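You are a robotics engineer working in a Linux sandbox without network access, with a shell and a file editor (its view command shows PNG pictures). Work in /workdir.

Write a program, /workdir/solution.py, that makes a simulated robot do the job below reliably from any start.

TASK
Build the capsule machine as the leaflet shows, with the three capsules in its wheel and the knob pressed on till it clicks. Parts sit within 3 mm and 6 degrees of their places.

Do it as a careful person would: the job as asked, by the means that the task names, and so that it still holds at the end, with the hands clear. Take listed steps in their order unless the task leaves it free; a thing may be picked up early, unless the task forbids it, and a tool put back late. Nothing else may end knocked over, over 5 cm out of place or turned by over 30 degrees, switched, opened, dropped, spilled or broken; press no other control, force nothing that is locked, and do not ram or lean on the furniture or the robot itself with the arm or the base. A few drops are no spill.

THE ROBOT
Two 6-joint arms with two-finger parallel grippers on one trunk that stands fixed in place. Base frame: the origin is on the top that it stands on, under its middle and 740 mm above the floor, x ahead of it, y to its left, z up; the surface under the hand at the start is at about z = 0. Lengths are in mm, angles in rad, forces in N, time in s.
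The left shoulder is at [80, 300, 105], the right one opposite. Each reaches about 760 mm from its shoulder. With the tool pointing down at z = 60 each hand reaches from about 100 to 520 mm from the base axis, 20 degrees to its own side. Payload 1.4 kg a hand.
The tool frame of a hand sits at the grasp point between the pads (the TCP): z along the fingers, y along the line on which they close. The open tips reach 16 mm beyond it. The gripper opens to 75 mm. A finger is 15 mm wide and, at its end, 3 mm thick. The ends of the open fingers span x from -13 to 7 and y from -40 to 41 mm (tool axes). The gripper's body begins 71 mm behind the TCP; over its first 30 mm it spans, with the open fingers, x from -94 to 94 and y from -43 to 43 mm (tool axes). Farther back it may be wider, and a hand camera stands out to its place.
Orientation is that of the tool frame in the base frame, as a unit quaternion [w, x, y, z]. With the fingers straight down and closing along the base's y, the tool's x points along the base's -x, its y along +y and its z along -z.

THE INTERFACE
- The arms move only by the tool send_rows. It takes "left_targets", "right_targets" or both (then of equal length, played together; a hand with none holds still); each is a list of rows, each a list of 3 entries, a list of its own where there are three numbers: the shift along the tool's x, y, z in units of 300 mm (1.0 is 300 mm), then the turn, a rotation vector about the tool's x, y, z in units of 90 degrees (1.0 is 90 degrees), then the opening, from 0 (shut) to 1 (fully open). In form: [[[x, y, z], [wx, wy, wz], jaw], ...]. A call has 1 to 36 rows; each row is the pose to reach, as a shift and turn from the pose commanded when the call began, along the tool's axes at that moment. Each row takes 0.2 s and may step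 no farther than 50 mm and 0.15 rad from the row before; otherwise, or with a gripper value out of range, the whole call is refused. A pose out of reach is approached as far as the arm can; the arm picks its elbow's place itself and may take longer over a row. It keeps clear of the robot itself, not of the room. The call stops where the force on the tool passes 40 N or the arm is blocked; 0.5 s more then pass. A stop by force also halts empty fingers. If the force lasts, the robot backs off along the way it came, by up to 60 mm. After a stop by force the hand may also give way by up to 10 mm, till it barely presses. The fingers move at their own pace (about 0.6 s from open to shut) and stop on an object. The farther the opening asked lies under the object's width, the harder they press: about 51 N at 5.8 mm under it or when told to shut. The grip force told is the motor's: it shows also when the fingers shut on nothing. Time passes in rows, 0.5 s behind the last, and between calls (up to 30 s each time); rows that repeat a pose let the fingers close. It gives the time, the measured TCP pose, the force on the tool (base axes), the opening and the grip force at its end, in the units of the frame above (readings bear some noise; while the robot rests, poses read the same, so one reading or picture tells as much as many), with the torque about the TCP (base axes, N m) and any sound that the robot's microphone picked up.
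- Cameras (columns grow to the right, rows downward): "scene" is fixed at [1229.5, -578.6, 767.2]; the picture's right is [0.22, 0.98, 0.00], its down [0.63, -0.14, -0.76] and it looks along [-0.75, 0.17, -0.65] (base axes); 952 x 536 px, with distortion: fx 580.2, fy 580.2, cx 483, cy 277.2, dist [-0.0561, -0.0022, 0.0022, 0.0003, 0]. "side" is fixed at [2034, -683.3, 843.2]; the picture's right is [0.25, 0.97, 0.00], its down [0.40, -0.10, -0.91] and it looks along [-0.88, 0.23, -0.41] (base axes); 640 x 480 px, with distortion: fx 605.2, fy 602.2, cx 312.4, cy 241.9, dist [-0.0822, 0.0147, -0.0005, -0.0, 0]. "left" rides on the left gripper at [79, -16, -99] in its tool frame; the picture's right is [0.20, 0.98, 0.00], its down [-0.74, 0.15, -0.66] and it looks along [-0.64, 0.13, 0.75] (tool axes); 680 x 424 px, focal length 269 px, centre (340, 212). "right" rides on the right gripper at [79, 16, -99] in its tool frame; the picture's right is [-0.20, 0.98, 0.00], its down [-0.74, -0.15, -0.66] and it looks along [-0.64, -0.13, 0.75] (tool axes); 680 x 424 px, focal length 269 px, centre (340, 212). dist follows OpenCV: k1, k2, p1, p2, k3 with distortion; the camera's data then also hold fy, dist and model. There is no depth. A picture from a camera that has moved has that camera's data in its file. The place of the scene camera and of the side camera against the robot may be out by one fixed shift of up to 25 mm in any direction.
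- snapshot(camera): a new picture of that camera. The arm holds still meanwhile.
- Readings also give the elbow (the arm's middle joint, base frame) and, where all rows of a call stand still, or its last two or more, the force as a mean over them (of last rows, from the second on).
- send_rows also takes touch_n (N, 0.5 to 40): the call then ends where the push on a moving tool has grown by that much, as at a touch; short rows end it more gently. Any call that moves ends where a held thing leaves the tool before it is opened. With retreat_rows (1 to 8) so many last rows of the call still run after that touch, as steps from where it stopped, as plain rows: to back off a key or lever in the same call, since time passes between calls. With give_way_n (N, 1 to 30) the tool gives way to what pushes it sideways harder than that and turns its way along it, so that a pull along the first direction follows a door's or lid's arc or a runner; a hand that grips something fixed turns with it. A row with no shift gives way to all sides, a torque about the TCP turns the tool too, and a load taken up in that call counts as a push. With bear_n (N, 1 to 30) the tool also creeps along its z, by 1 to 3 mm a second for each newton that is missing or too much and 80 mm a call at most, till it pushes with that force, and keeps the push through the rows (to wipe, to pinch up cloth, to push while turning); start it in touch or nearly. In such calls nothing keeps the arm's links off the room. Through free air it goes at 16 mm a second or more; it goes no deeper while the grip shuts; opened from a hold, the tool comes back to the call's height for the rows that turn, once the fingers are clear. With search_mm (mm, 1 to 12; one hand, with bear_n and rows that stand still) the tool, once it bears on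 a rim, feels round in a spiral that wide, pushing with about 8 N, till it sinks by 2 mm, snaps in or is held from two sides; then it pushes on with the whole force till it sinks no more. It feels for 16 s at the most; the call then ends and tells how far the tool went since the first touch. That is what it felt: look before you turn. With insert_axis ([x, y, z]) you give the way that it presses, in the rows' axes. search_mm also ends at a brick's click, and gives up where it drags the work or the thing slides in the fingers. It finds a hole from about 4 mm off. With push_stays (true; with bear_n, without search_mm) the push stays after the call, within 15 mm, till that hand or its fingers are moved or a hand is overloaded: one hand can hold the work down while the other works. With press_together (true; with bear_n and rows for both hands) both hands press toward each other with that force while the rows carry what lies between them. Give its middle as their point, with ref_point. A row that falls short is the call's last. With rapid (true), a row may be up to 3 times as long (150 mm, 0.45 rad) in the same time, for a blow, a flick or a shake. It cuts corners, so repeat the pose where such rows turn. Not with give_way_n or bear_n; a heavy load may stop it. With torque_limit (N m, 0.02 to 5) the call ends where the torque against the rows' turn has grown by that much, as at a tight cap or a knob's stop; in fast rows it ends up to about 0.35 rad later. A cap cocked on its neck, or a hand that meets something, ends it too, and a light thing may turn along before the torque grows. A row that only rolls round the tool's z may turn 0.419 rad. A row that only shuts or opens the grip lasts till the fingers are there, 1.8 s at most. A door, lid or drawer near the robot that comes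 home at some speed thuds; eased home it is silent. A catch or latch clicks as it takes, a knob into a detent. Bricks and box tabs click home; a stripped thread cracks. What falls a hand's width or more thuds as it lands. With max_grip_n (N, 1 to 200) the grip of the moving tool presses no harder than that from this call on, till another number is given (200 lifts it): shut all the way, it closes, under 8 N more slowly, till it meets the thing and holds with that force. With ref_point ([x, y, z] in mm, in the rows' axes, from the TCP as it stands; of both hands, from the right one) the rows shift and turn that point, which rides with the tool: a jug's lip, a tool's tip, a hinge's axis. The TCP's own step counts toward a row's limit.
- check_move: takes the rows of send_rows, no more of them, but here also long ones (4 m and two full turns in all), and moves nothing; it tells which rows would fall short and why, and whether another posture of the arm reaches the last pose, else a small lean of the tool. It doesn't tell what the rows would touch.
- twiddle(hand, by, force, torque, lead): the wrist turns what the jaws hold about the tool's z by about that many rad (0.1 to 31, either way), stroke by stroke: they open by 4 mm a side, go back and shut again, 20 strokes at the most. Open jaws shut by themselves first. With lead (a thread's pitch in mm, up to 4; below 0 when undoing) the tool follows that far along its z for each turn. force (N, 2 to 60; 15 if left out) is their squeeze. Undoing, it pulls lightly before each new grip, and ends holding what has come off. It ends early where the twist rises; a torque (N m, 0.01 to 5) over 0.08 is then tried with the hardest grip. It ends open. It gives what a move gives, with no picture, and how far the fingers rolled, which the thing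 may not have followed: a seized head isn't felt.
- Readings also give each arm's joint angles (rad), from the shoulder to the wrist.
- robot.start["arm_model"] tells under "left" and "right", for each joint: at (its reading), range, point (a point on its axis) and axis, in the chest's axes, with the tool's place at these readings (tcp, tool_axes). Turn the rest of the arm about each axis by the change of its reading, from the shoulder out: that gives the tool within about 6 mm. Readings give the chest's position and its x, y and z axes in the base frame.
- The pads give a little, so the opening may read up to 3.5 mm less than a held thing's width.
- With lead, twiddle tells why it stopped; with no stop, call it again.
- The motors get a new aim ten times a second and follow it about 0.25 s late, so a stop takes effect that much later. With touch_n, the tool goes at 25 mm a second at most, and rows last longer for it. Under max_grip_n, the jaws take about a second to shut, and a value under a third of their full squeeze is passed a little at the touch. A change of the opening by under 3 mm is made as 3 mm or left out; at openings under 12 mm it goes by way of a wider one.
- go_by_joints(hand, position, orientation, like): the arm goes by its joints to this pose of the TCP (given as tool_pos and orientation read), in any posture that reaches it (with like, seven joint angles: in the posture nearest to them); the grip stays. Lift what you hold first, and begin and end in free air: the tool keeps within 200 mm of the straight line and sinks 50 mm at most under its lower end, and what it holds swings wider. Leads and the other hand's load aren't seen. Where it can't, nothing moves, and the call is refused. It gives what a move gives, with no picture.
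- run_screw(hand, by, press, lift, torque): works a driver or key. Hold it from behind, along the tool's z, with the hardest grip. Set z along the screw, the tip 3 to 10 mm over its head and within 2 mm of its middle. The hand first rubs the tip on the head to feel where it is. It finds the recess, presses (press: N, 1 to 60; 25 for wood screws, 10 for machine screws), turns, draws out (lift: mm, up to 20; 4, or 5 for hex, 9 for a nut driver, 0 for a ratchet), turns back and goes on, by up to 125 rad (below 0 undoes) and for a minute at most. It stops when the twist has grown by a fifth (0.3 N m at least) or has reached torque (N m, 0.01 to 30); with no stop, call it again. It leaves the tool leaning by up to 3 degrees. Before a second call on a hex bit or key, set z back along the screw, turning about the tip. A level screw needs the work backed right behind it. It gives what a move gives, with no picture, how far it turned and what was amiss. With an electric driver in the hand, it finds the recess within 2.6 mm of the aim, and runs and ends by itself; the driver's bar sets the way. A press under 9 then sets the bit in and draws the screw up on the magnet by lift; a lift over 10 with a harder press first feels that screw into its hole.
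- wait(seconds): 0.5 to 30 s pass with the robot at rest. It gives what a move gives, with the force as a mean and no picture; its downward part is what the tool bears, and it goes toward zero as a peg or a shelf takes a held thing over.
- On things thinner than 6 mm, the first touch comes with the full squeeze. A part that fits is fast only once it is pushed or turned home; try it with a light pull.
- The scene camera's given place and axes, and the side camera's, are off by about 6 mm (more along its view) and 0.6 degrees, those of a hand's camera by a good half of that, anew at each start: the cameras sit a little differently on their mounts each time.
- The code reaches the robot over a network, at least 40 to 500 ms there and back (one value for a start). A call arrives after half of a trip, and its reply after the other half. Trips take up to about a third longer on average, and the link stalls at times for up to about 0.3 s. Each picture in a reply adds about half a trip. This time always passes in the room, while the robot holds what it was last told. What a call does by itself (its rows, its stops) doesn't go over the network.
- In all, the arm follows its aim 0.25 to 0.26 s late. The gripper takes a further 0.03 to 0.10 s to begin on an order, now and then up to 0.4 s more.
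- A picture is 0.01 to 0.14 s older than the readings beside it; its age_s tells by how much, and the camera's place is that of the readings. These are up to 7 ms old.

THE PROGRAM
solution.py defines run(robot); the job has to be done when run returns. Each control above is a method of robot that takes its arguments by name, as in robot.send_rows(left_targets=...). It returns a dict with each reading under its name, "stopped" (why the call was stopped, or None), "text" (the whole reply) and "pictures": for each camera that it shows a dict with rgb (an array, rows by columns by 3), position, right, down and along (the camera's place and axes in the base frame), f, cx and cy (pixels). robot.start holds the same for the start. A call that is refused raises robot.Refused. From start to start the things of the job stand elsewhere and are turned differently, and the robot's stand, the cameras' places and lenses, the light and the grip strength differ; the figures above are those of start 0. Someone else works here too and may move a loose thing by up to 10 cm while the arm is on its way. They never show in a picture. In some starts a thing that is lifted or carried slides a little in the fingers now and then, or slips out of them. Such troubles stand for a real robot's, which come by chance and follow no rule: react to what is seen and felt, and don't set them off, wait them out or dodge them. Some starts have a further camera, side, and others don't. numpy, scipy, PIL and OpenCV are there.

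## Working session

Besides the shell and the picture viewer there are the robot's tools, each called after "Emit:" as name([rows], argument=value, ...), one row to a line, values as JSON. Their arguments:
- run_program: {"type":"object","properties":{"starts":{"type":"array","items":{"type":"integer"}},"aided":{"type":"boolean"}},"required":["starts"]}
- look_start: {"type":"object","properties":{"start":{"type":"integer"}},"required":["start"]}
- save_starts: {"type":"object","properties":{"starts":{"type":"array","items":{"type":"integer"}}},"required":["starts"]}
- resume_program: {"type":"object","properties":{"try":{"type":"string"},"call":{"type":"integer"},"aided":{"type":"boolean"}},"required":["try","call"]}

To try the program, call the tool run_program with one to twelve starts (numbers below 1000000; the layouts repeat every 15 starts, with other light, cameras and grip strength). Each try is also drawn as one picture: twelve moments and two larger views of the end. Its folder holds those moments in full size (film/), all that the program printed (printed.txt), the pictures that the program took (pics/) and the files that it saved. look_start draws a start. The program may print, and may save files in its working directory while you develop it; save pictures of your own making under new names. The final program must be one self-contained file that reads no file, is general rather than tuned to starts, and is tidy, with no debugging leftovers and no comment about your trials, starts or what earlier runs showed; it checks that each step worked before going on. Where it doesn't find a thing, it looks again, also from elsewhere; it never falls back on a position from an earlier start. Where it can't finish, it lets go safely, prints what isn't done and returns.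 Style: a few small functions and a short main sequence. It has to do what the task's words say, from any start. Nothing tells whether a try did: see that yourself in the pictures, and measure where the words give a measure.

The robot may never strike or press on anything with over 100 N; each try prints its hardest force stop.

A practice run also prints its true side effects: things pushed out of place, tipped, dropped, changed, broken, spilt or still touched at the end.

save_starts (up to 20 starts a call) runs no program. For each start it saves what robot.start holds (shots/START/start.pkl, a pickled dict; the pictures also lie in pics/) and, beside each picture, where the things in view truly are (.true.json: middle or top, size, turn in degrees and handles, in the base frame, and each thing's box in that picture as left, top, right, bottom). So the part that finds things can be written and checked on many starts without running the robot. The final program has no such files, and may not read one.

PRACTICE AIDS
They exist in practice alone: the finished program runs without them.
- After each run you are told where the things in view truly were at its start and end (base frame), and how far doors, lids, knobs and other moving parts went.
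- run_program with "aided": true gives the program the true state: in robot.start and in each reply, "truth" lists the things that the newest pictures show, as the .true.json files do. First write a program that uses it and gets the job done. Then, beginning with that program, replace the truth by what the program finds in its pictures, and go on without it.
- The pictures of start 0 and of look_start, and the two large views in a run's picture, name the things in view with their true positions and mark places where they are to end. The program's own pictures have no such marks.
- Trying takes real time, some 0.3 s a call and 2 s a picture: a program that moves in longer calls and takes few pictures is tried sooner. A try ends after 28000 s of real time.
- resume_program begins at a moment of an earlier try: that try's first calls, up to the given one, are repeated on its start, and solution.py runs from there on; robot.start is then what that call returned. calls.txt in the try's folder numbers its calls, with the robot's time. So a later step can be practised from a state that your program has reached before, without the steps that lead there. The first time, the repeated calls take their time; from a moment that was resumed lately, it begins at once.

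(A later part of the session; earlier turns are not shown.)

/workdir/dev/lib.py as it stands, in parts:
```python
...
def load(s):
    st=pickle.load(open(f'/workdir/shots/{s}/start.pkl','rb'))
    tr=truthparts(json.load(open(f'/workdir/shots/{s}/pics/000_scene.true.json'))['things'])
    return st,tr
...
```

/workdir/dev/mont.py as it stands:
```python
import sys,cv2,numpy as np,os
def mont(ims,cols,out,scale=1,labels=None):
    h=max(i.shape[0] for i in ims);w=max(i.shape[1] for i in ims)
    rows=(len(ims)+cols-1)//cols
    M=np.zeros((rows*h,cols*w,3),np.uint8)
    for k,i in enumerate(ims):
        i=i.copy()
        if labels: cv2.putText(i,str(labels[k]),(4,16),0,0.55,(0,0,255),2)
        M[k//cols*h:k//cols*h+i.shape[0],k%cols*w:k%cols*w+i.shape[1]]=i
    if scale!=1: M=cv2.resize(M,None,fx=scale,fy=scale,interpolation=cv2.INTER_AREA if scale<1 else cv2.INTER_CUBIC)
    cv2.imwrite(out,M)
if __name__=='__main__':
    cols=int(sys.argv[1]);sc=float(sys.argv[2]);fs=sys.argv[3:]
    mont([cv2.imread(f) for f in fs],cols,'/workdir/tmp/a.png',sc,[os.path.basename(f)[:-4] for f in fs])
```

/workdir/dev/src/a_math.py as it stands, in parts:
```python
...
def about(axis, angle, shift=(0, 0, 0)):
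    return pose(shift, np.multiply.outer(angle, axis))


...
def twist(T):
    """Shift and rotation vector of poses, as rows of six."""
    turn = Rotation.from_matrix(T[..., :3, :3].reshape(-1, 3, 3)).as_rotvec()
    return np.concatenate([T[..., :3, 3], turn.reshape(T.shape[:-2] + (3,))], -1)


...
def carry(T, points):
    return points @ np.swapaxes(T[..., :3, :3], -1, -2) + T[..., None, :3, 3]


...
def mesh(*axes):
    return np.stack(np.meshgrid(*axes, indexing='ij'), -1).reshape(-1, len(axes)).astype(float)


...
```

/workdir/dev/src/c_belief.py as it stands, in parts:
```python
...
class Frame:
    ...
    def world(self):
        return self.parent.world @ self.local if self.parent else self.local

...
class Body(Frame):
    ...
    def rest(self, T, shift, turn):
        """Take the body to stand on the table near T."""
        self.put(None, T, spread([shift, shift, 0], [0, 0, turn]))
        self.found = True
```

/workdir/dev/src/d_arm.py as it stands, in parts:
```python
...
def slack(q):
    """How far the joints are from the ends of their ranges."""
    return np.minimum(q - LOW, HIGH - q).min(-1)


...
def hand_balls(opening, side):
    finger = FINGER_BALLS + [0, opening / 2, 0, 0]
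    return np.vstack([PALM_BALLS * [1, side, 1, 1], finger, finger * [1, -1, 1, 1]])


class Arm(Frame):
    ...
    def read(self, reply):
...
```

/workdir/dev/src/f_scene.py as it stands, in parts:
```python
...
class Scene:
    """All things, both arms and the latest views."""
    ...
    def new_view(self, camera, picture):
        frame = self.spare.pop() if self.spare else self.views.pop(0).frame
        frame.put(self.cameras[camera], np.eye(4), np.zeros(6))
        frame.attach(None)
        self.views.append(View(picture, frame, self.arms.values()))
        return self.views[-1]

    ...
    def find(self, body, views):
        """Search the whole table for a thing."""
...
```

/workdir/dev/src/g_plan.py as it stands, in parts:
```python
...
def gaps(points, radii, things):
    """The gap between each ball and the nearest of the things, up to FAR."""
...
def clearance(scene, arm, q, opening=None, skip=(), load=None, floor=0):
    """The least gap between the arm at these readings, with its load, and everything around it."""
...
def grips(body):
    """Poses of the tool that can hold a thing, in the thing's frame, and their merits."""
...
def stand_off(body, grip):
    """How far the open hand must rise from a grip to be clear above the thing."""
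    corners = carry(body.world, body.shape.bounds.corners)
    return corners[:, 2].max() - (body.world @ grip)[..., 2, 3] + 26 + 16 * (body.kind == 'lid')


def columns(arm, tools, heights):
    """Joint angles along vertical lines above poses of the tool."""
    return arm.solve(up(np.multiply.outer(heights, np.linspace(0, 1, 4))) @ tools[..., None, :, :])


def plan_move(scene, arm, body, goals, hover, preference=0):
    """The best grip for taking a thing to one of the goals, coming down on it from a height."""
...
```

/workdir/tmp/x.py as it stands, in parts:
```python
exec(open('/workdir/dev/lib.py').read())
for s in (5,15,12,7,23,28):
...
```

```bash
cd /workdir; cat > dev/src/h_design.py <<'E'


# ---------------------------------------------------------------- the machine, in the housing's frame

Seat = namedtuple('Seat', 'kind place yaws entry')
ROUND = ALL_ROUND[::2]
POCKETS = [(0, 34), (-34, 0), (34, 0)]
SIDES = [(0, -PEG), (PEG, 0), (0, PEG), (-PEG, 0)]
STEPS = [
    [Seat('cup', (0, -107, TRAY_TOP), [0], 7)],
    [Seat('ramp', (0, -45, FLOOR_TOP), [0], 9)],
    [Seat('deck', (0, 0, WALL_TOP), [0], PEG_TOP - WALL_TOP)],
    [Seat('wheel', (0, 0, DECK_TOP), QUARTERS, 22)],
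    [Seat('capsule', (x, y, DECK_TOP), ROUND, 18) for x, y in POCKETS],
    [Seat('post', (a * PEG, b * PEG, DECK_TOP), QUARTERS, PEG_TOP - DECK_TOP) for a, b in CORNERS],
    [Seat('pane', (x, y, DECK_TOP), QUARTERS[bool(x)::2], 84) for x, y in SIDES],
    [Seat('lid', (0, 0, POST_TOP), QUARTERS, 34)],
    [Seat('knob', (0, 0, POST_TOP + 17), ROUND, 17)]]
E
cat >> dev/lib.py <<'E'
def fullscene(s):
    st,tr=load(s);sc=Scene(st);v=sc.new_view('scene',st['pictures']['scene'])
    for n,T in tr:
        if n!='pane': b=[b for b in sc.all(n) if not b.known][0];b.rest(T,.3,.3)
    P=[T for n,T in tr if n=='pane'];R=P[0].copy();R[:3,3]=np.mean([T[:3,3] for T in P],0)*[1,1,0];sc.rack.rest(R,.3,.3)
    for k in('deck','wheel','housing','ramp','cup')*2: sc.fit(v,sc.all(k)[0])
    for k in('lid','leaflet','knob'): sc.find(sc.all(k)[0],[v])
    return st,tr,sc,v
LAYOUTS=[0,1,2,33,4,5,6,7,8,9,10,11,12,13,14]
E
cat > dev/t2.py <<'E'
exec(open('/workdir/dev/lib.py').read())
def tilt(G): 
    return np.degrees(np.arccos(-G[2,2]))*np.sign(-G[2,0])
for s in sys.argv[1:] or LAYOUTS:
    st,tr,sc,v=fullscene(s);R,L=sc.arms['right'],sc.arms['left'];out=[];t0=time.time()
    park={R:np.array([-0.3,-0.5,1.2,1.2,0,0]),L:np.array([0.5,-0.3,1.4,1.2,0,0])};done=[]
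    for step in STEPS:
        seats=list(step)
        while seats:
            opts=[]
            for arm in (R,L):
                R.q,L.q=park[R],park[L]
                for b in sc.all(seats[0].kind):
                    if b in done or not b.known: continue
                    G=[(seat,sc.housing.world@about(Z,y,seat.place)) for seat in seats for y in seat.yaws]
                    p=plan_move(sc,arm,b,np.array([g for _,g in G]),seats[0].entry+8)
                    if p: opts.append((p.merit,p,b,G[p.goal]))
            if not opts:
                out.append('%s:NONE*%d'%(seats[0].kind,len(seats)))
                for b,seat in zip([b for b in sc.all(seats[0].kind) if b not in done],seats): b.put(None,sc.housing.world@about(Z,seat.yaws[0],seat.place),np.zeros(6));done.append(b)
                break
            m,p,b,(seat,g)=max(opts,key=lambda o:o[0]);seats=[x for x in seats if x is not seat];done.append(b);b.put(None,g,np.zeros(6))
            out.append('%s%s %.0f(%.0f,z%.0f)'%(b.kind[:2],p.arm.hand[0].upper(),m,tilt(p.grip),p.grip[2,3]))
    print(s,'%.0fs'%(time.time()-t0),' '.join(out))
E
python dev/t2.py
```

```text
0 10s cuR 38(12,z28) raR 32(18,z26) deR 51(10,z25) whR 47(60,z104) capsule:NONE*3 poR 51(18,z68) poR 50(24,z68) poR 50(18,z58) poR 50(24,z68) paR 48(30,z68) paR 45(36,z58) paR 43(36,z58) paR 28(36,z48) liR 47(40,z22) knR 43(30,z20)
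1 8s cuR 36(18,z28) ramp:NONE*1 deR 48(20,z25) whR 48(50,z104) capsule:NONE*3 poR 51(18,z68) poR 50(24,z68) poR 50(18,z58) poR 47(24,z68) paR 49(30,z58) paR 48(36,z58) paR 44(36,z58) paR 25(30,z48) liR 47(40,z22) knR 43(30,z20)
2 8s cup:NONE*1 ramp:NONE*1 deR 51(10,z25) whR 42(80,z104) capsule:NONE*3 poR 51(18,z68) poR 50(24,z68) poR 50(24,z68) poR 43(24,z68) paR 47(30,z58) paR 44(36,z58) paR 42(36,z58) pane:NONE*1 liR 47(40,z22) knob:NONE*1
33 8s cuR 39(6,z28) raR 34(18,z26) deR 52(10,z25) whR 46(60,z104) capsule:NONE*3 poR 51(18,z68) poR 50(24,z68) poR 50(24,z68) poR 49(24,z68) paR 47(24,z58) paR 40(30,z58) paR 37(24,z58) pane:NONE*1 liR 47(40,z22) knR 43(30,z20)
4 9s cuR 28(-6,z28) ramp:NONE*1 deR 50(10,z25) whR 48(60,z104) capsule:NONE*3 poR 51(24,z68) poR 50(24,z68) poR 50(24,z68) poR 43(24,z68) paR 50(36,z68) paR 49(30,z58) paR 43(42,z68) paR 27(30,z48) liR 46(40,z22) knR 43(30,z20)
5 8s cuR 39(6,z28) ramp:NONE*1 deR 51(20,z25) whR 43(80,z104) capsule:NONE*3 poR 51(18,z68) poR 51(24,z68) poR 50(18,z58) poR 43(24,z68) paR 47(30,z68) paR 42(30,z58) paR 32(24,z48) pane:NONE*1 liR 46(40,z22) knR 43(30,z20)
6 9s cuR 37(6,z28) ramp:NONE*1 deR 52(10,z25) whR 46(70,z104) capsule:NONE*3 poR 51(24,z68) poR 50(24,z68) poR 48(24,z68) poR 38(24,z68) paR 47(30,z58) paR 45(36,z68) paR 38(30,z58) pane:NONE*1 liR 47(40,z22) knR 43(30,z20)
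7 8s cup:NONE*1 ramp:NONE*1 deR 52(10,z25) whR 49(50,z104) capsule:NONE*3 poR 51(18,z68) poR 51(18,z68) poR 49(30,z58) poR 44(24,z68) paR 46(30,z58) paR 45(30,z58) paR 38(30,z58) pane:NONE*1 liR 47(40,z22) knR 43(30,z20)
8 9s cup:NONE*1 raR 35(18,z26) deR 51(10,z25) whR 49(40,z104) capsule:NONE*3 poR 52(18,z68) poR 51(18,z68) poR 51(24,z58) poR 49(30,z68) paR 47(24,z68) paL 44(48,z68) paR 20(12,z38) pane:NONE*1 liR 47(40,z22) knR 43(30,z20)
9 9s cup:NONE*1 ramp:NONE*1 deR 52(10,z25) whR 47(60,z104) capsule:NONE*3 poR 51(18,z68) poR 51(18,z68) poR 50(24,z68) post:NONE*1 paR 45(36,z58) paR 40(30,z68) paR 37(30,z58) pane:NONE*1 liR 46(50,z21) knR 43(30,z20)
10 9s cup:NONE*1 ramp:NONE*1 deR 52(10,z25) whR 48(50,z104) capsule:NONE*3 poR 51(18,z68) poR 50(24,z68) poR 48(24,z58) poR 33(18,z68) paR 46(30,z58) paR 44(30,z58) paR 40(36,z58) paR 23(24,z38) liR 47(40,z22) knR 43(30,z20)
11 9s cuR 28(24,z27) raR 44(-6,z26) deR 47(30,z24) whR 47(70,z104) capsule:NONE*3 poR 51(18,z68) poR 50(24,z68) poR 50(30,z68) post:NONE*1 paR 50(30,z68) paR 47(42,z68) paR 46(42,z68) pane:NONE*1 liR 47(40,z22) knR 43(30,z20)
12 8s cuR 39(0,z28) raR 35(18,z26) deR 52(10,z25) whR 49(40,z104) capsule:NONE*3 poR 51(18,z68) poR 51(18,z68) poR 43(12,z58) poL 41(66,z68) paR 43(36,z58) paR 42(36,z58) paR 37(30,z58) pane:NONE*1 liR 47(40,z22) knR 43(30,z20)
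13 9s cuR 36(0,z28) ramp:NONE*1 deR 52(10,z25) whR 49(40,z104) capsule:NONE*3 poR 51(18,z68) poR 51(24,z68) poR 50(24,z68) poR 41(-18,z68) paR 48(30,z68) paR 44(30,z58) paR 31(30,z48) pane:NONE*1 liR 47(40,z22) knR 43(30,z20)
14 9s cuR 38(12,z28) raR 31(18,z26) deR 52(10,z25) whR 45(70,z104) capsule:NONE*3 poR 50(24,z68) poR 50(30,z68) poR 51(24,z68) poR 49(24,z68) paR 48(30,z68) paR 42(30,z58) paR 38(30,z58) paR 21(30,z38) lid:NONE*1 knR 43(30,z20)
```

```bash
cd /workdir; cat > dev/t3.py <<'E'
exec(open('/workdir/dev/lib.py').read())
def tilt(G): return np.degrees(np.arccos(-G[...,2,2]))*np.sign(-G[...,2,0])
kind=sys.argv[1]
for s in sys.argv[2:] or LAYOUTS:
    st,tr,sc,v=fullscene(s);R,L=sc.arms['right'],sc.arms['left']
    R.q,L.q=np.array([-0.3,-0.5,1.2,1.2,0,0]),np.array([0.5,-0.3,1.4,1.2,0,0])
    for step in STEPS:
        if step[0].kind==kind: break
        for b,seat in zip(sc.all(step[0].kind),step): b.put(None,sc.housing.world@about(Z,seat.yaws[0],seat.place),np.zeros(6))
    H=sc.housing.world;print(s,'housing',twist(H)[[0,1,5]])
    for b in sc.all(kind):
        o='   %s r%.0f'%(twist(b.world)[[0,1,5]],norm(b.world[:2,3]-[60,-300]))
        for arm in (R,L):
            tools,_=grips(b);take=columns(arm,b.world@tools,stand_off(b,tools));e=slack(take).min(1)>.06
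            g=clearance(sc,arm,take[e],PINCHES[kind].opening,[b],floor=-12).min(1)>3 if e.any() else np.zeros(0,bool)
            o+=' | %s ik%d free%d'%(arm.hand[0],e.sum(),g.sum())
            if g.any(): o+=' t[%.0f,%.0f]'%(tilt(tools[e][g]).min(),tilt(tools[e][g]).max())
            for seat in step:
                p=plan_move(sc,arm,b,H@about(Z,seat.yaws,seat.place),seat.entry+8);o+=' %3.0f'%p.merit if p else '  --'
        print(o)
E
python dev/t3.py pane 2 33 5 8 9 11 12; python dev/t3.py post 9 11;  python dev/t3.py ramp 1 2 4 7; python dev/t3.py cup 2 7 8 9 10;python dev/t3.py lid 14
```

```text
2 housing [ 363.48 -275.52    2.32]
   [279.28 -95.47   2.36] r300 | r ik107 free61 t[-48,42]  39  47  45  44 | l ik37 free31 t[12,78]  --  --  --  --
   [ 243.93 -130.82    2.36] r250 | r ik107 free76 t[-48,42]  39  46  44  44 | l ik35 free27 t[18,78]  --  --  --  --
   [ 208.57 -166.18    2.36] r200 | r ik100 free57 t[-48,36]  37  45  43  42 | l ik35 free27 t[18,78]  --  --  --  --
   [ 173.22 -201.53    2.36] r150 | r ik75 free46 t[-36,24]  --  41  38  31 | l ik31 free21 t[24,66]  --  --  --  --
33 housing [ 368.98 -268.58    2.29]
   [ 264.9  -108.86    2.22] r280 | r ik105 free65 t[-36,30]  21  47  41  42 | l ik37 free31 t[12,78]  --  --  --  --
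   [ 224.97 -138.95    2.22] r231 | r ik103 free57 t[-36,30]  20  44  40  40 | l ik34 free27 t[18,78]  --  --  --  --
   [ 185.03 -169.05    2.22] r181 | r ik87 free50 t[-30,18]  --  39  24  -- | l ik35 free27 t[18,78]  --  --  --  --
   [ 145.1  -199.14    2.22] r132 | r ik55 free46 t[-18,24]  --  43  37  37 | l ik31 free20 t[24,60]  --  --  --  --
5 housing [ 386.14 -263.07    2.25]
   [ 236.9  -105.65    2.39] r263 | r ik106 free89 t[-48,36]  --  47  41  45 | l ik38 free31 t[12,78]  --  --  --  --
   [ 202.8  -142.22    2.39] r213 | r ik100 free70 t[-42,30]  --  45  40  42 | l ik35 free27 t[18,78]  --  --  --  --
   [ 168.7  -178.78    2.39] r163 | r ik82 free69 t[-36,24]  --  43  32  38 | l ik31 free20 t[24,60]  --  --  --  --
   [ 134.6  -215.35    2.39] r113 | r ik8 free8 t[-6,0]  --  --  --  -- | l ik27 free7 t[30,48]  --  --  --  --
8 housing [ 280.89 -203.47    2.27]
   [207.35 -22.05   2.37] r315 | r ik96 free32 t[-18,18]  --  40  --  38 | l ik43 free39 t[0,78]  44  --  32  --
   [172.62 -58.02   2.37] r267 | r ik98 free49 t[-24,24]  --  47  --  46 | l ik43 free39 t[0,78]  37  --  25  --
   [137.88 -93.98   2.37] r220 | r ik94 free14 t[-12,12]  --  21  --  20 | l ik41 free12 t[6,30]  --  --  --  --
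   [ 103.15 -129.95    2.37] r175 | r ik86 free2 t[0,6]  --  --  --  -- | l ik39 free12 t[12,30]  --  --  --  --
9 housing [ 285.78 -311.52    2.32]
   [262.7  -72.79   2.27] r304 | r ik106 free106 t[-60,54]  42  45  45  42 | l ik36 free31 t[12,78]  --  --  --  --
   [ 224.4  -104.93    2.27] r255 | r ik107 free57 t[-36,30]  37  38  39  35 | l ik37 free31 t[12,78]  --  --  --  --
   [ 186.1  -137.07    2.27] r206 | r ik100 free66 t[-30,36]  37  40  40  38 | l ik38 free31 t[12,78]  --  --  --  --
   [ 147.8  -169.21    2.27] r158 | r ik80 free59 t[-24,36]  36  39  39  36 | l ik35 free23 t[18,54]  --  --  --  --
11 housing [ 459.42 -204.41   -0.76]
   [294.08 -70.32   2.51] r328 | r ik99 free93 t[-60,54]  47  46  --  49 | l ik37 free31 t[12,78]  --  --  --  --
   [ 264.69 -110.77    2.51] r279 | r ik103 free85 t[-66,54]  47  47  --  50 | l ik39 free31 t[12,78]  --  --  --  --
   [ 235.31 -151.23    2.51] r230 | r ik103 free92 t[-66,54]  46  46  --  50 | l ik35 free27 t[18,78]  --  --  --  --
   [ 205.92 -191.68    2.51] r182 | r ik91 free76 t[-48,42]  44  44  --  48 | l ik31 free23 t[24,78]  --  --  --  --
12 housing [ 299.27 -326.85    2.25]
   [259.78 -94.47   2.36] r287 | r ik107 free94 t[-42,42]  40  43  43  41 | l ik37 free31 t[12,78]  --  --  --  --
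   [ 224.43 -129.82    2.36] r237 | r ik104 free67 t[-42,36]  39  41  42  38 | l ik39 free31 t[12,78]  --  --  --  --
   [ 189.07 -165.18    2.36] r187 | r ik94 free73 t[-42,30]  37  40  40  36 | l ik35 free26 t[18,72]  --  --  --  --
   [ 153.72 -200.53    2.36] r137 | r ik58 free35 t[-24,12]  --  --  --  -- | l ik31 free20 t[24,60]  --  --  --  --
9 housing [ 285.79 -311.52    2.32]
   [130.   -20.     1.82] r289 | r ik189 free44 t[-18,30]  50  51  --  51 | l ik172 free83 t[-18,54]  --  46  --  --
   [170.    80.     2.25] r396 | r ik153 free36 t[-18,30]  50  51  --  51 | l ik173 free158 t[-66,66]  --  48  --  --
   [ 17.   -81.     2.83] r223 | r ik178 free31 t[-18,72]  49  49  --  49 | l ik159 free3 t[-6,-6]  --  --  --  --
   [99.   34.    2.37] r336 | r ik164 free20 t[-18,30]  50  51  --  50 | l ik184 free54 t[-24,72]  --  48  --  --
11 housing [ 459.42 -204.41   -0.76]
   [147.   -46.     2.18] r268 | r ik187 free74 t[-18,72]  51  50  49  50 | l ik183 free77 t[-30,60]  39  --  --  42
   [194.   109.     2.44] r430 | r ik165 free116 t[-72,72]  51  50  50  50 | l ik177 free155 t[-66,66]  48  --  --  49
   [  33.   -183.      2.09] r120 | r ik80 free18 t[-12,18]  45  38  --  35 | l ik128 free18 t[42,72]  49  --  --  49
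   [137.  13.   3.] r322 | r ik168 free69 t[-18,54]  51  50  49  50 | l ik184 free70 t[-18,60]  48  --  --  49
1 housing [ 376.1  -288.97   -0.84]
   [ 518.87 -170.84    1.59] r477 | r ik13 free4 t[12,30]  -- | l ik5 free0  --
2 housing [ 363.48 -275.52    2.32]
   [307.17 -19.15   2.48] r374 | r ik15 free4 t[-6,12]  -- | l ik34 free19 t[-48,54]  --
4 housing [ 383.84 -282.67    2.37]
   [377.32 -67.9   -2.06] r393 | r ik33 free10 t[-12,36]  -- | l ik13 free0  --
7 housing [ 363.5  -270.34    2.45]
   [446.09 -63.09  -2.06] r453 | r ik27 free14 t[-30,54]  -- | l ik12 free6 t[24,54]  --
2 housing [ 363.48 -275.52    2.32]
   [273.16  64.09  -1.61] r422 | r ik30 free7 t[-6,30]  -- | l ik24 free7 t[-6,30]  --
7 housing [ 363.51 -270.34    2.45]
   [ 524.16 -125.92   -1.92] r496 | r ik14 free4 t[12,30]  -- | l ik9 free3 t[42,54]  --
8 housing [ 280.89 -203.47    2.27]
   [367.     2.86  -0.96] r431 | r ik14 free3 t[0,12]  -- | l ik32 free16 t[-24,24]  --
9 housing [ 285.78 -311.52    2.32]
   [ 455.18 -191.34   -2.16] r410 | r ik16 free11 t[-6,54]  -- | l ik9 free1 t[42,42]  --
10 housing [ 358.65 -287.25    2.37]
   [ 466.91 -111.13   -0.59] r449 | r ik14 free3 t[6,18]  -- | l ik0 free0  --
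14 housing [ 357.96 -293.8     2.55]
   [ 724.21 -382.68    1.01] r669 | r ik15 free0  -- | l ik0 free0  --
```

```bash
cd /workdir; cat > dev/t4.py <<'E'
exec(open('/workdir/dev/lib.py').read())
def tilt(G): return np.degrees(np.arccos(-G[...,2,2]))*np.sign(-G[...,2,0])
kind=sys.argv[1]
for s in sys.argv[2:] or LAYOUTS:
    st,tr,sc,v=fullscene(s);R,L=sc.arms['right'],sc.arms['left']
    R.q,L.q=np.array([-0.3,-0.5,1.2,1.2,0,0]),np.array([0.5,-0.3,1.4,1.2,0,0])
    for step in STEPS:
        if step[0].kind==kind: break
        for b,seat in zip(sc.all(step[0].kind),step): b.put(None,sc.housing.world@about(Z,seat.yaws[0],seat.place),np.zeros(6))
    H=sc.housing.world;o='%s %s'%(s,twist(H)[[0,1,5]].round(1));b=sc.all(kind)[0];tools,_=grips(b)
    for seat in step:
        o+=' |'
        for arm in (R,L):
            put=columns(arm,H@about(Z,seat.yaws[0],seat.place)@tools,np.full(len(tools),seat.entry+6));e=slack(put).min(1)>.06
            g=clearance(sc,arm,put[e],PINCHES[kind].width+8,sc.all(kind),floor=-12).min(1)>2 if e.any() else np.zeros(0,bool)
            o+=' %s%d/%d'%(arm.hand[0],g.sum(),e.sum())
            if g.any(): o+='[%.0f,%.0f]'%(tilt(tools[e][g]).min(),tilt(tools[e][g]).max())
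    print(o)
E
python dev/t4.py pane; python dev/t4.py post; python dev/t4.py capsule 0 1
```

```text
0 [ 363.  -286.6    2.2] | r7/43[30,54] l0/11 | r19/31[12,54] l0/0 | r15/53[18,54] l0/10 | r15/31[18,54] l0/0
1 [ 376.1 -289.    -0.8] | r17/40[18,54] l0/9 | r13/29[24,54] l0/0 | r9/44[30,54] l0/11 | r19/32[12,54] l0/0
2 [ 363.5 -275.5    2.3] | r8/42[30,54] l0/11 | r19/31[12,54] l0/0 | r17/52[18,54] l0/10 | r15/31[18,54] l0/0
33 [ 369.  -268.6    2.3] | r6/42[30,54] l0/11 | r19/31[12,54] l0/0 | r15/49[18,54] l0/10 | r15/31[18,54] l0/0
4 [ 383.8 -282.7    2.4] | r10/44[24,54] l0/11 | r19/33[12,54] l0/0 | r17/32[18,54] l0/9 | r11/34[24,54] l0/0
5 [ 386.1 -263.1    2.3] | r3/37[42,54] l0/11 | r19/32[12,54] l0/0 | r15/54[18,54] l0/10 | r14/30[24,54] l0/0
6 [ 388.1 -253.1    2.4] | r9/43[30,54] l0/12 | r19/34[12,54] l0/0 | r17/33[18,54] l0/10 | r11/27[24,54] l0/0
7 [ 363.5 -270.3    2.5] | r12/47[-24,54] l0/12 | r19/32[12,54] l0/7 | r19/32[12,54] l0/9 | r12/47[-24,54] l0/0
8 [ 280.9 -203.5    2.3] | r0/0 l4/19[42,54] | r20/30[12,54] l0/0 | r0/0 l1/14[54,54] | r19/31[12,54] l0/0
9 [ 285.8 -311.5    2.3] | r13/50[18,54] l0/11 | r15/23[18,54] l0/7 | r15/27[18,54] l0/9 | r12/48[24,54] l0/0
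10 [ 358.7 -287.3    2.4] | r11/47[24,54] l0/11 | r19/31[12,54] l0/0 | r17/30[18,54] l0/9 | r14/47[-24,54] l0/0
11 [ 459.4 -204.4   -0.8] | r14/46[-24,54] l0/11 | r9/25[30,54] l0/0 | r0/24 l0/11 | r16/32[18,54] l0/0
12 [ 299.3 -326.8    2.2] | r13/52[18,54] l0/11 | r16/47[18,54] l0/0 | r16/47[18,54] l0/8 | r13/52[18,54] l0/0
13 [ 393.9 -251.1    2.2] | r0/13 l0/11 | r20/33[12,54] l0/0 | r11/42[24,54] l0/11 | r15/31[18,54] l0/0
14 [ 358.  -293.8    2.6] | r15/31[18,54] l0/11 | r15/51[18,54] l0/8 | r19/30[12,54] l0/5 | r7/43[30,54] l0/0
0 [ 363.  -286.6    2.2] | r66/126[-54,54] l0/14 | r97/143[-60,60] l13/34[42,66] | r149/157[-78,84] l28/29[48,90] | r123/168[-60,84] l0/7
1 [ 376.1 -289.    -0.8] | r158/189[-84,84] l5/32[54,60] | r128/169[-66,84] l0/3 | r50/104[12,54] l0/12 | r112/157[-60,78] l14/33[42,66]
2 [ 363.5 -275.5    2.3] | r52/106[12,54] l0/16 | r104/153[-60,66] l12/36[42,60] | r140/177[-54,84] l6/35[48,60] | r104/171[-48,78] l0/8
33 [ 369.  -268.6    2.3] | r65/122[-48,54] l0/16 | r101/141[-60,72] l35/36[42,90] | r148/158[-72,84] l8/31[48,60] | r121/164[-60,84] l0/10
4 [ 383.8 -282.7    2.4] | r48/102[18,54] l0/13 | r117/166[-60,84] l22/34[42,72] | r169/206[-84,84] l3/30[54,60] | r130/167[-72,84] l0/1
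5 [ 386.1 -263.1    2.3] | r65/129[-54,54] l0/16 | r102/129[-72,66] l36/36[42,90] | r127/142[-60,84] l11/32[48,66] | r116/150[-66,90] l0/10
6 [ 388.1 -253.1    2.4] | r47/101[18,54] l0/18 | r114/164[-54,84] l16/37[36,66] | r162/199[-78,84] l7/38[54,66] | r139/166[-84,84] l0/8
7 [ 363.5 -270.3    2.5] | r52/106[12,54] l0/18 | r118/168[-54,84] l17/41[-84,60] | r149/198[-60,78] l3/38[54,60] | r127/168[-66,84] l0/5
8 [ 280.9 -203.5    2.3] | r93/160[-54,54] l5/32[48,54] | r56/77[-24,54] l25/49[18,60] | r21/41[0,36] l29/97[-54,60] | r143/197[-60,84] l0/26
9 [ 285.8 -311.5    2.3] | r63/117[6,54] l0/17 | r102/133[-54,54] l17/41[-84,84] | r21/21[6,36] l0/36 | r68/128[-12,54] l0/3
10 [ 358.7 -287.3    2.4] | r54/108[12,54] l0/16 | r105/163[-60,66] l12/35[42,60] | r149/191[-60,78] l25/34[54,90] | r124/171[-60,84] l0/3
11 [ 459.4 -204.4   -0.8] | r130/171[-60,90] l11/33[42,66] | r79/106[12,90] l0/12 | r26/80[30,54] l0/16 | r99/127[-84,84] l35/36[42,90]
12 [ 299.3 -326.8    2.2] | r62/116[6,54] l0/12 | r109/143[-60,60] l10/33[42,60] | r39/39[6,42] l24/29[54,90] | r96/143[-30,60] l0/0
13 [ 393.9 -251.1    2.2] | r67/139[-54,54] l0/16 | r57/84[-60,54] l36/36[42,90] | r117/124[-54,84] l19/34[42,90] | r101/138[-54,90] l0/13
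14 [ 358.  -293.8    2.6] | r66/126[-54,54] l0/16 | r99/168[-54,60] l35/58[-66,90] | r105/145[-60,66] l20/32[66,90] | r89/139[-48,54] l0/0
0 [ 363.  -286.6    2.2] | r0/162 l0/27 | r0/159 l0/20 | r0/166 l0/36
1 [ 376.1 -289.    -0.8] | r0/161 l0/27 | r0/161 l0/34 | r0/155 l0/18
```

View /workdir/shots/14/pics/000_scene.png

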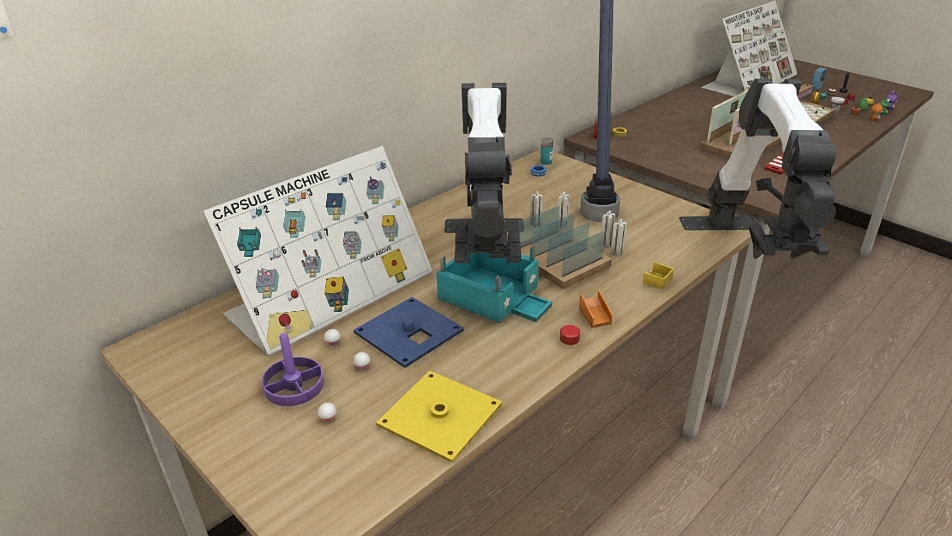

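```bash
cd /workdir; cat > tmp/x.py <<'E'
exec(open('/workdir/dev/lib.py').read())
x,z,yaw,tl=mesh([-40,-20,0,20,40],[72,60,48,36,24],[0,np.pi],np.arange(-90,91,6)*DEG).T
tools=about(Z,yaw,np.c_[x,0*x,z])@about(Y,np.pi-tl)
hand=hand_balls(20,1);gap=gaps(carry(tools,hand[:,:3]).reshape(-1,3),np.tile(hand[:,3]+6*(hand[:,2]<-60),len(tools)),[(SHAPES['pane'],np.eye(4))]).reshape(len(tools),-1).min(1)>0
tools,x,z,tl=tools[gap],x[gap],z[gap],tl[gap]
for s in (5,8,11,13,33,12):
    st,tr,sc,v=fullscene(s);R,L=sc.arms['right'],sc.arms['left']
    R.q,L.q=np.array([-0.3,-0.5,1.2,1.2,0,0]),np.array([0.5,-0.3,1.4,1.2,0,0])
    for step in STEPS:
        if step[0].kind=='pane': break
        for b,seat in zip(sc.all(step[0].kind),step): b.put(None,sc.housing.world@about(Z,seat.yaws[0],seat.place),np.zeros(6))
    H=sc.housing.world;P=sc.all('pane');print(s)
    for arm in (R,L):
        def ok(T,h,op,skip):
            c=columns(arm,T@tools,h);e=slack(c).min(1)>.08
            if e.any(): e[e]=clearance(sc,arm,c[e],op,skip,floor=-12).min(1)>3
            return e
        take=[ok(b.world,stand_off(b,tools),20,[b]) for b in P];lone=[ok(b.world,stand_off(b,tools),20,P) for b in P]
        for k,seat in enumerate(step):
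            o='  %s seat%d'%(arm.hand[0],k);any_=0
            for drop in (0,15,30):
                put=np.any([ok(H@up(drop)@about(Z,y,seat.place),np.full(len(tools),90-drop),11,P) for y in seat.yaws],0);any_+=put.sum()
                o+=' | d%d n%3d full'%(drop,put.sum())+''.join('%3d'%(put&t).sum() for t in take)+' lone'+''.join('%3d'%(put&t).sum() for t in lone)
            if any_ and (arm is R or k%2==0): print(o)
E
python tmp/x.py
```

```text
5
  r seat0 | d0 n 14 full  4  0  0  0 lone  4  0  0  0 | d15 n 36 full  5  1  1  0 lone  5  1  1  0 | d30 n 76 full 14  9  4  0 lone 14  9  4  0
  r seat1 | d0 n110 full 79 46 34  0 lone 79 46 34  0 | d15 n172 full 96 59 43  1 lone 96 59 43  1 | d30 n244 full114 73 51  2 lone114 73 51  2
  r seat2 | d0 n 70 full 43 26 15  0 lone 43 26 15  0 | d15 n128 full 59 40 26  0 lone 59 40 26  0 | d30 n196 full 80 59 37  1 lone 80 59 37  1
  r seat3 | d0 n 74 full 47 24 10  0 lone 47 24 10  0 | d15 n128 full 58 33 17  0 lone 58 33 17  0 | d30 n194 full 70 43 23  0 lone 70 43 23  0
  l seat0 | d0 n  0 full  0  0  0  0 lone  0  0  0  0 | d15 n  6 full  3  3  0  0 lone  3  3  0  0 | d30 n 38 full 18 15  0  0 lone 18 15  0  0
  l seat2 | d0 n  0 full  0  0  0  0 lone  0  0  0  0 | d15 n  2 full  1  1  0  0 lone  1  1  0  0 | d30 n 28 full 13 10  0  0 lone 13 10  0  0
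8
  r seat1 | d0 n108 full 10 31  5  0 lone 10 31  5  0 | d15 n154 full 15 38  5  0 lone 15 38  5  0 | d30 n188 full 20 46  7  1 lone 20 46  7  1
  r seat3 | d0 n100 full  6 23  3  0 lone  6 23  3  0 | d15 n158 full  9 28  3  0 lone  9 28  3  0 | d30 n234 full 13 35  4  0 lone 13 35  4  0
  l seat0 | d0 n 18 full  9  7  0  0 lone  9  7  0  0 | d15 n 54 full 27 16  0  0 lone 27 16  0  0 | d30 n104 full 50 18  0  0 lone 50 18  0  0
  l seat2 | d0 n  4 full  2  2  0  0 lone  2  2  0  0 | d15 n 26 full 13  8  0  0 lone 13  8  0  0 | d30 n 68 full 32 10  0  0 lone 32 10  0  0
11
  r seat0 | d0 n 60 full 30 31 27 24 lone 30 31 27 24 | d15 n116 full 49 51 43 36 lone 49 51 43 36 | d30 n206 full 76 78 68 54 lone 76 78 68 54
  r seat1 | d0 n 42 full 21 21 19 16 lone 21 21 19 16 | d15 n 82 full 33 34 28 21 lone 33 34 28 21 | d30 n140 full 42 43 35 26 lone 42 43 35 26
  r seat2 | d0 n  2 full  1  1  1  0 lone  1  1  1  0 | d15 n 18 full  3  3  2  1 lone  3  3  2  1 | d30 n 52 full  6  6  5  3 lone  6  6  5  3
  r seat3 | d0 n 88 full 52 48 46 38 lone 52 48 46 38 | d15 n144 full 72 69 63 49 lone 72 69 63 49 | d30 n214 full 90 86 78 60 lone 90 86 78 60
  l seat0 | d0 n  0 full  0  0  0  0 lone  0  0  0  0 | d15 n  2 full  1  1  1  1 lone  1  1  1  1 | d30 n 30 full 14 14 14  6 lone 14 14 14  6
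  l seat2 | d0 n  0 full  0  0  0  0 lone  0  0  0  0 | d15 n 10 full  5  5  5  5 lone  5  5  5  5 | d30 n 44 full 21 21 21 13 lone 21 21 21 13
13
  r seat0 | d0 n  2 full  0  0  0  0 lone  0  0  0  0 | d15 n  6 full  0  0  0  0 lone  0  0  0  0 | d30 n  6 full  0  0  0  0 lone  0  0  0  0
  r seat1 | d0 n110 full 79 48 51 15 lone 79 48 51 15 | d15 n172 full 98 62 63 20 lone 98 62 63 20 | d30 n244 full116 78 74 26 lone116 78 74 26
  r seat2 | d0 n 48 full 29 16 15  1 lone 29 16 15  1 | d15 n 86 full 41 28 27  4 lone 41 28 27  4 | d30 n118 full 56 43 38  8 lone 56 43 38  8
  r seat3 | d0 n 80 full 53 29 28  2 lone 53 29 28  2 | d15 n134 full 66 39 37  5 lone 66 39 37  5 | d30 n202 full 80 52 45  9 lone 80 52 45  9
  l seat0 | d0 n  0 full  0  0  0  0 lone  0  0  0  0 | d15 n  6 full  3  3  2  0 lone  3  3  2  0 | d30 n 38 full 18 18  4  0 lone 18 18  4  0
  l seat2 | d0 n  0 full  0  0  0  0 lone  0  0  0  0 | d15 n  4 full  2  2  1  0 lone  2  2  1  0 | d30 n 34 full 16 16  3  0 lone 16 16  3  0
33
  r seat0 | d0 n 26 full  3  0  0  0 lone  3  0  0  0 | d15 n 64 full 10  7  5  2 lone 10  7  5  2 | d30 n112 full 18 14  9  3 lone 18 14  9  3
  r seat1 | d0 n110 full 59 29 22 15 lone 59 29 22 15 | d15 n172 full 72 41 32 21 lone 72 41 32 21 | d30 n246 full 88 54 43 26 lone 88 54 43 26
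  r seat2 | d0 n 80 full 32 14 11  8 lone 32 14 11  8 | d15 n132 full 42 23 18 12 lone 42 23 18 12 | d30 n196 full 57 37 29 16 lone 57 37 29 16
  r seat3 | d0 n 74 full 27 10  6  5 lone 27 10  6  5 | d15 n128 full 35 18 12  9 lone 35 18 12  9 | d30 n202 full 44 26 19 12 lone 44 26 19 12
  l seat0 | d0 n  0 full  0  0  0  0 lone  0  0  0  0 | d15 n 10 full  5  5  5  2 lone  5  5  5  2 | d30 n 44 full 21 21 20  2 lone 21 21 20  2
  l seat2 | d0 n  0 full  0  0  0  0 lone  0  0  0  0 | d15 n  2 full  1  1  1  0 lone  1  1  1  0 | d30 n 28 full 13 13 12  0 lone 13 13 12  0
12
  r seat0 | d0 n 60 full 38 16 17  2 lone 38 16 17  2 | d15 n118 full 60 32 31  3 lone 60 32 31  3 | d30 n172 full 82 51 43  6 lone 82 51 43  6
  r seat1 | d0 n 82 full 54 26 28  4 lone 54 26 28  4 | d15 n132 full 68 37 38  7 lone 68 37 38  7 | d30 n166 full 83 51 47 11 lone 83 51 47 11
  r seat2 | d0 n 82 full 54 26 28  4 lone 54 26 28  4 | d15 n132 full 68 37 38  7 lone 68 37 38  7 | d30 n166 full 83 51 47 11 lone 83 51 47 11
  r seat3 | d0 n 60 full 38 16 17  2 lone 38 16 17  2 | d15 n120 full 62 34 32  3 lone 62 34 32  3 | d30 n174 full 84 53 44  6 lone 84 53 44  6
  l seat0 | d0 n  0 full  0  0  0  0 lone  0  0  0  0 | d15 n  4 full  2  2  1  0 lone  2  2  1  0 | d30 n 34 full 16 16  3  0 lone 16 16  3  0
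  l seat2 | d0 n  0 full  0  0  0  0 lone  0  0  0  0 | d15 n  0 full  0  0  0  0 lone  0  0  0  0 | d30 n  8 full  3  3  0  0 lone  3  3  0  0
```

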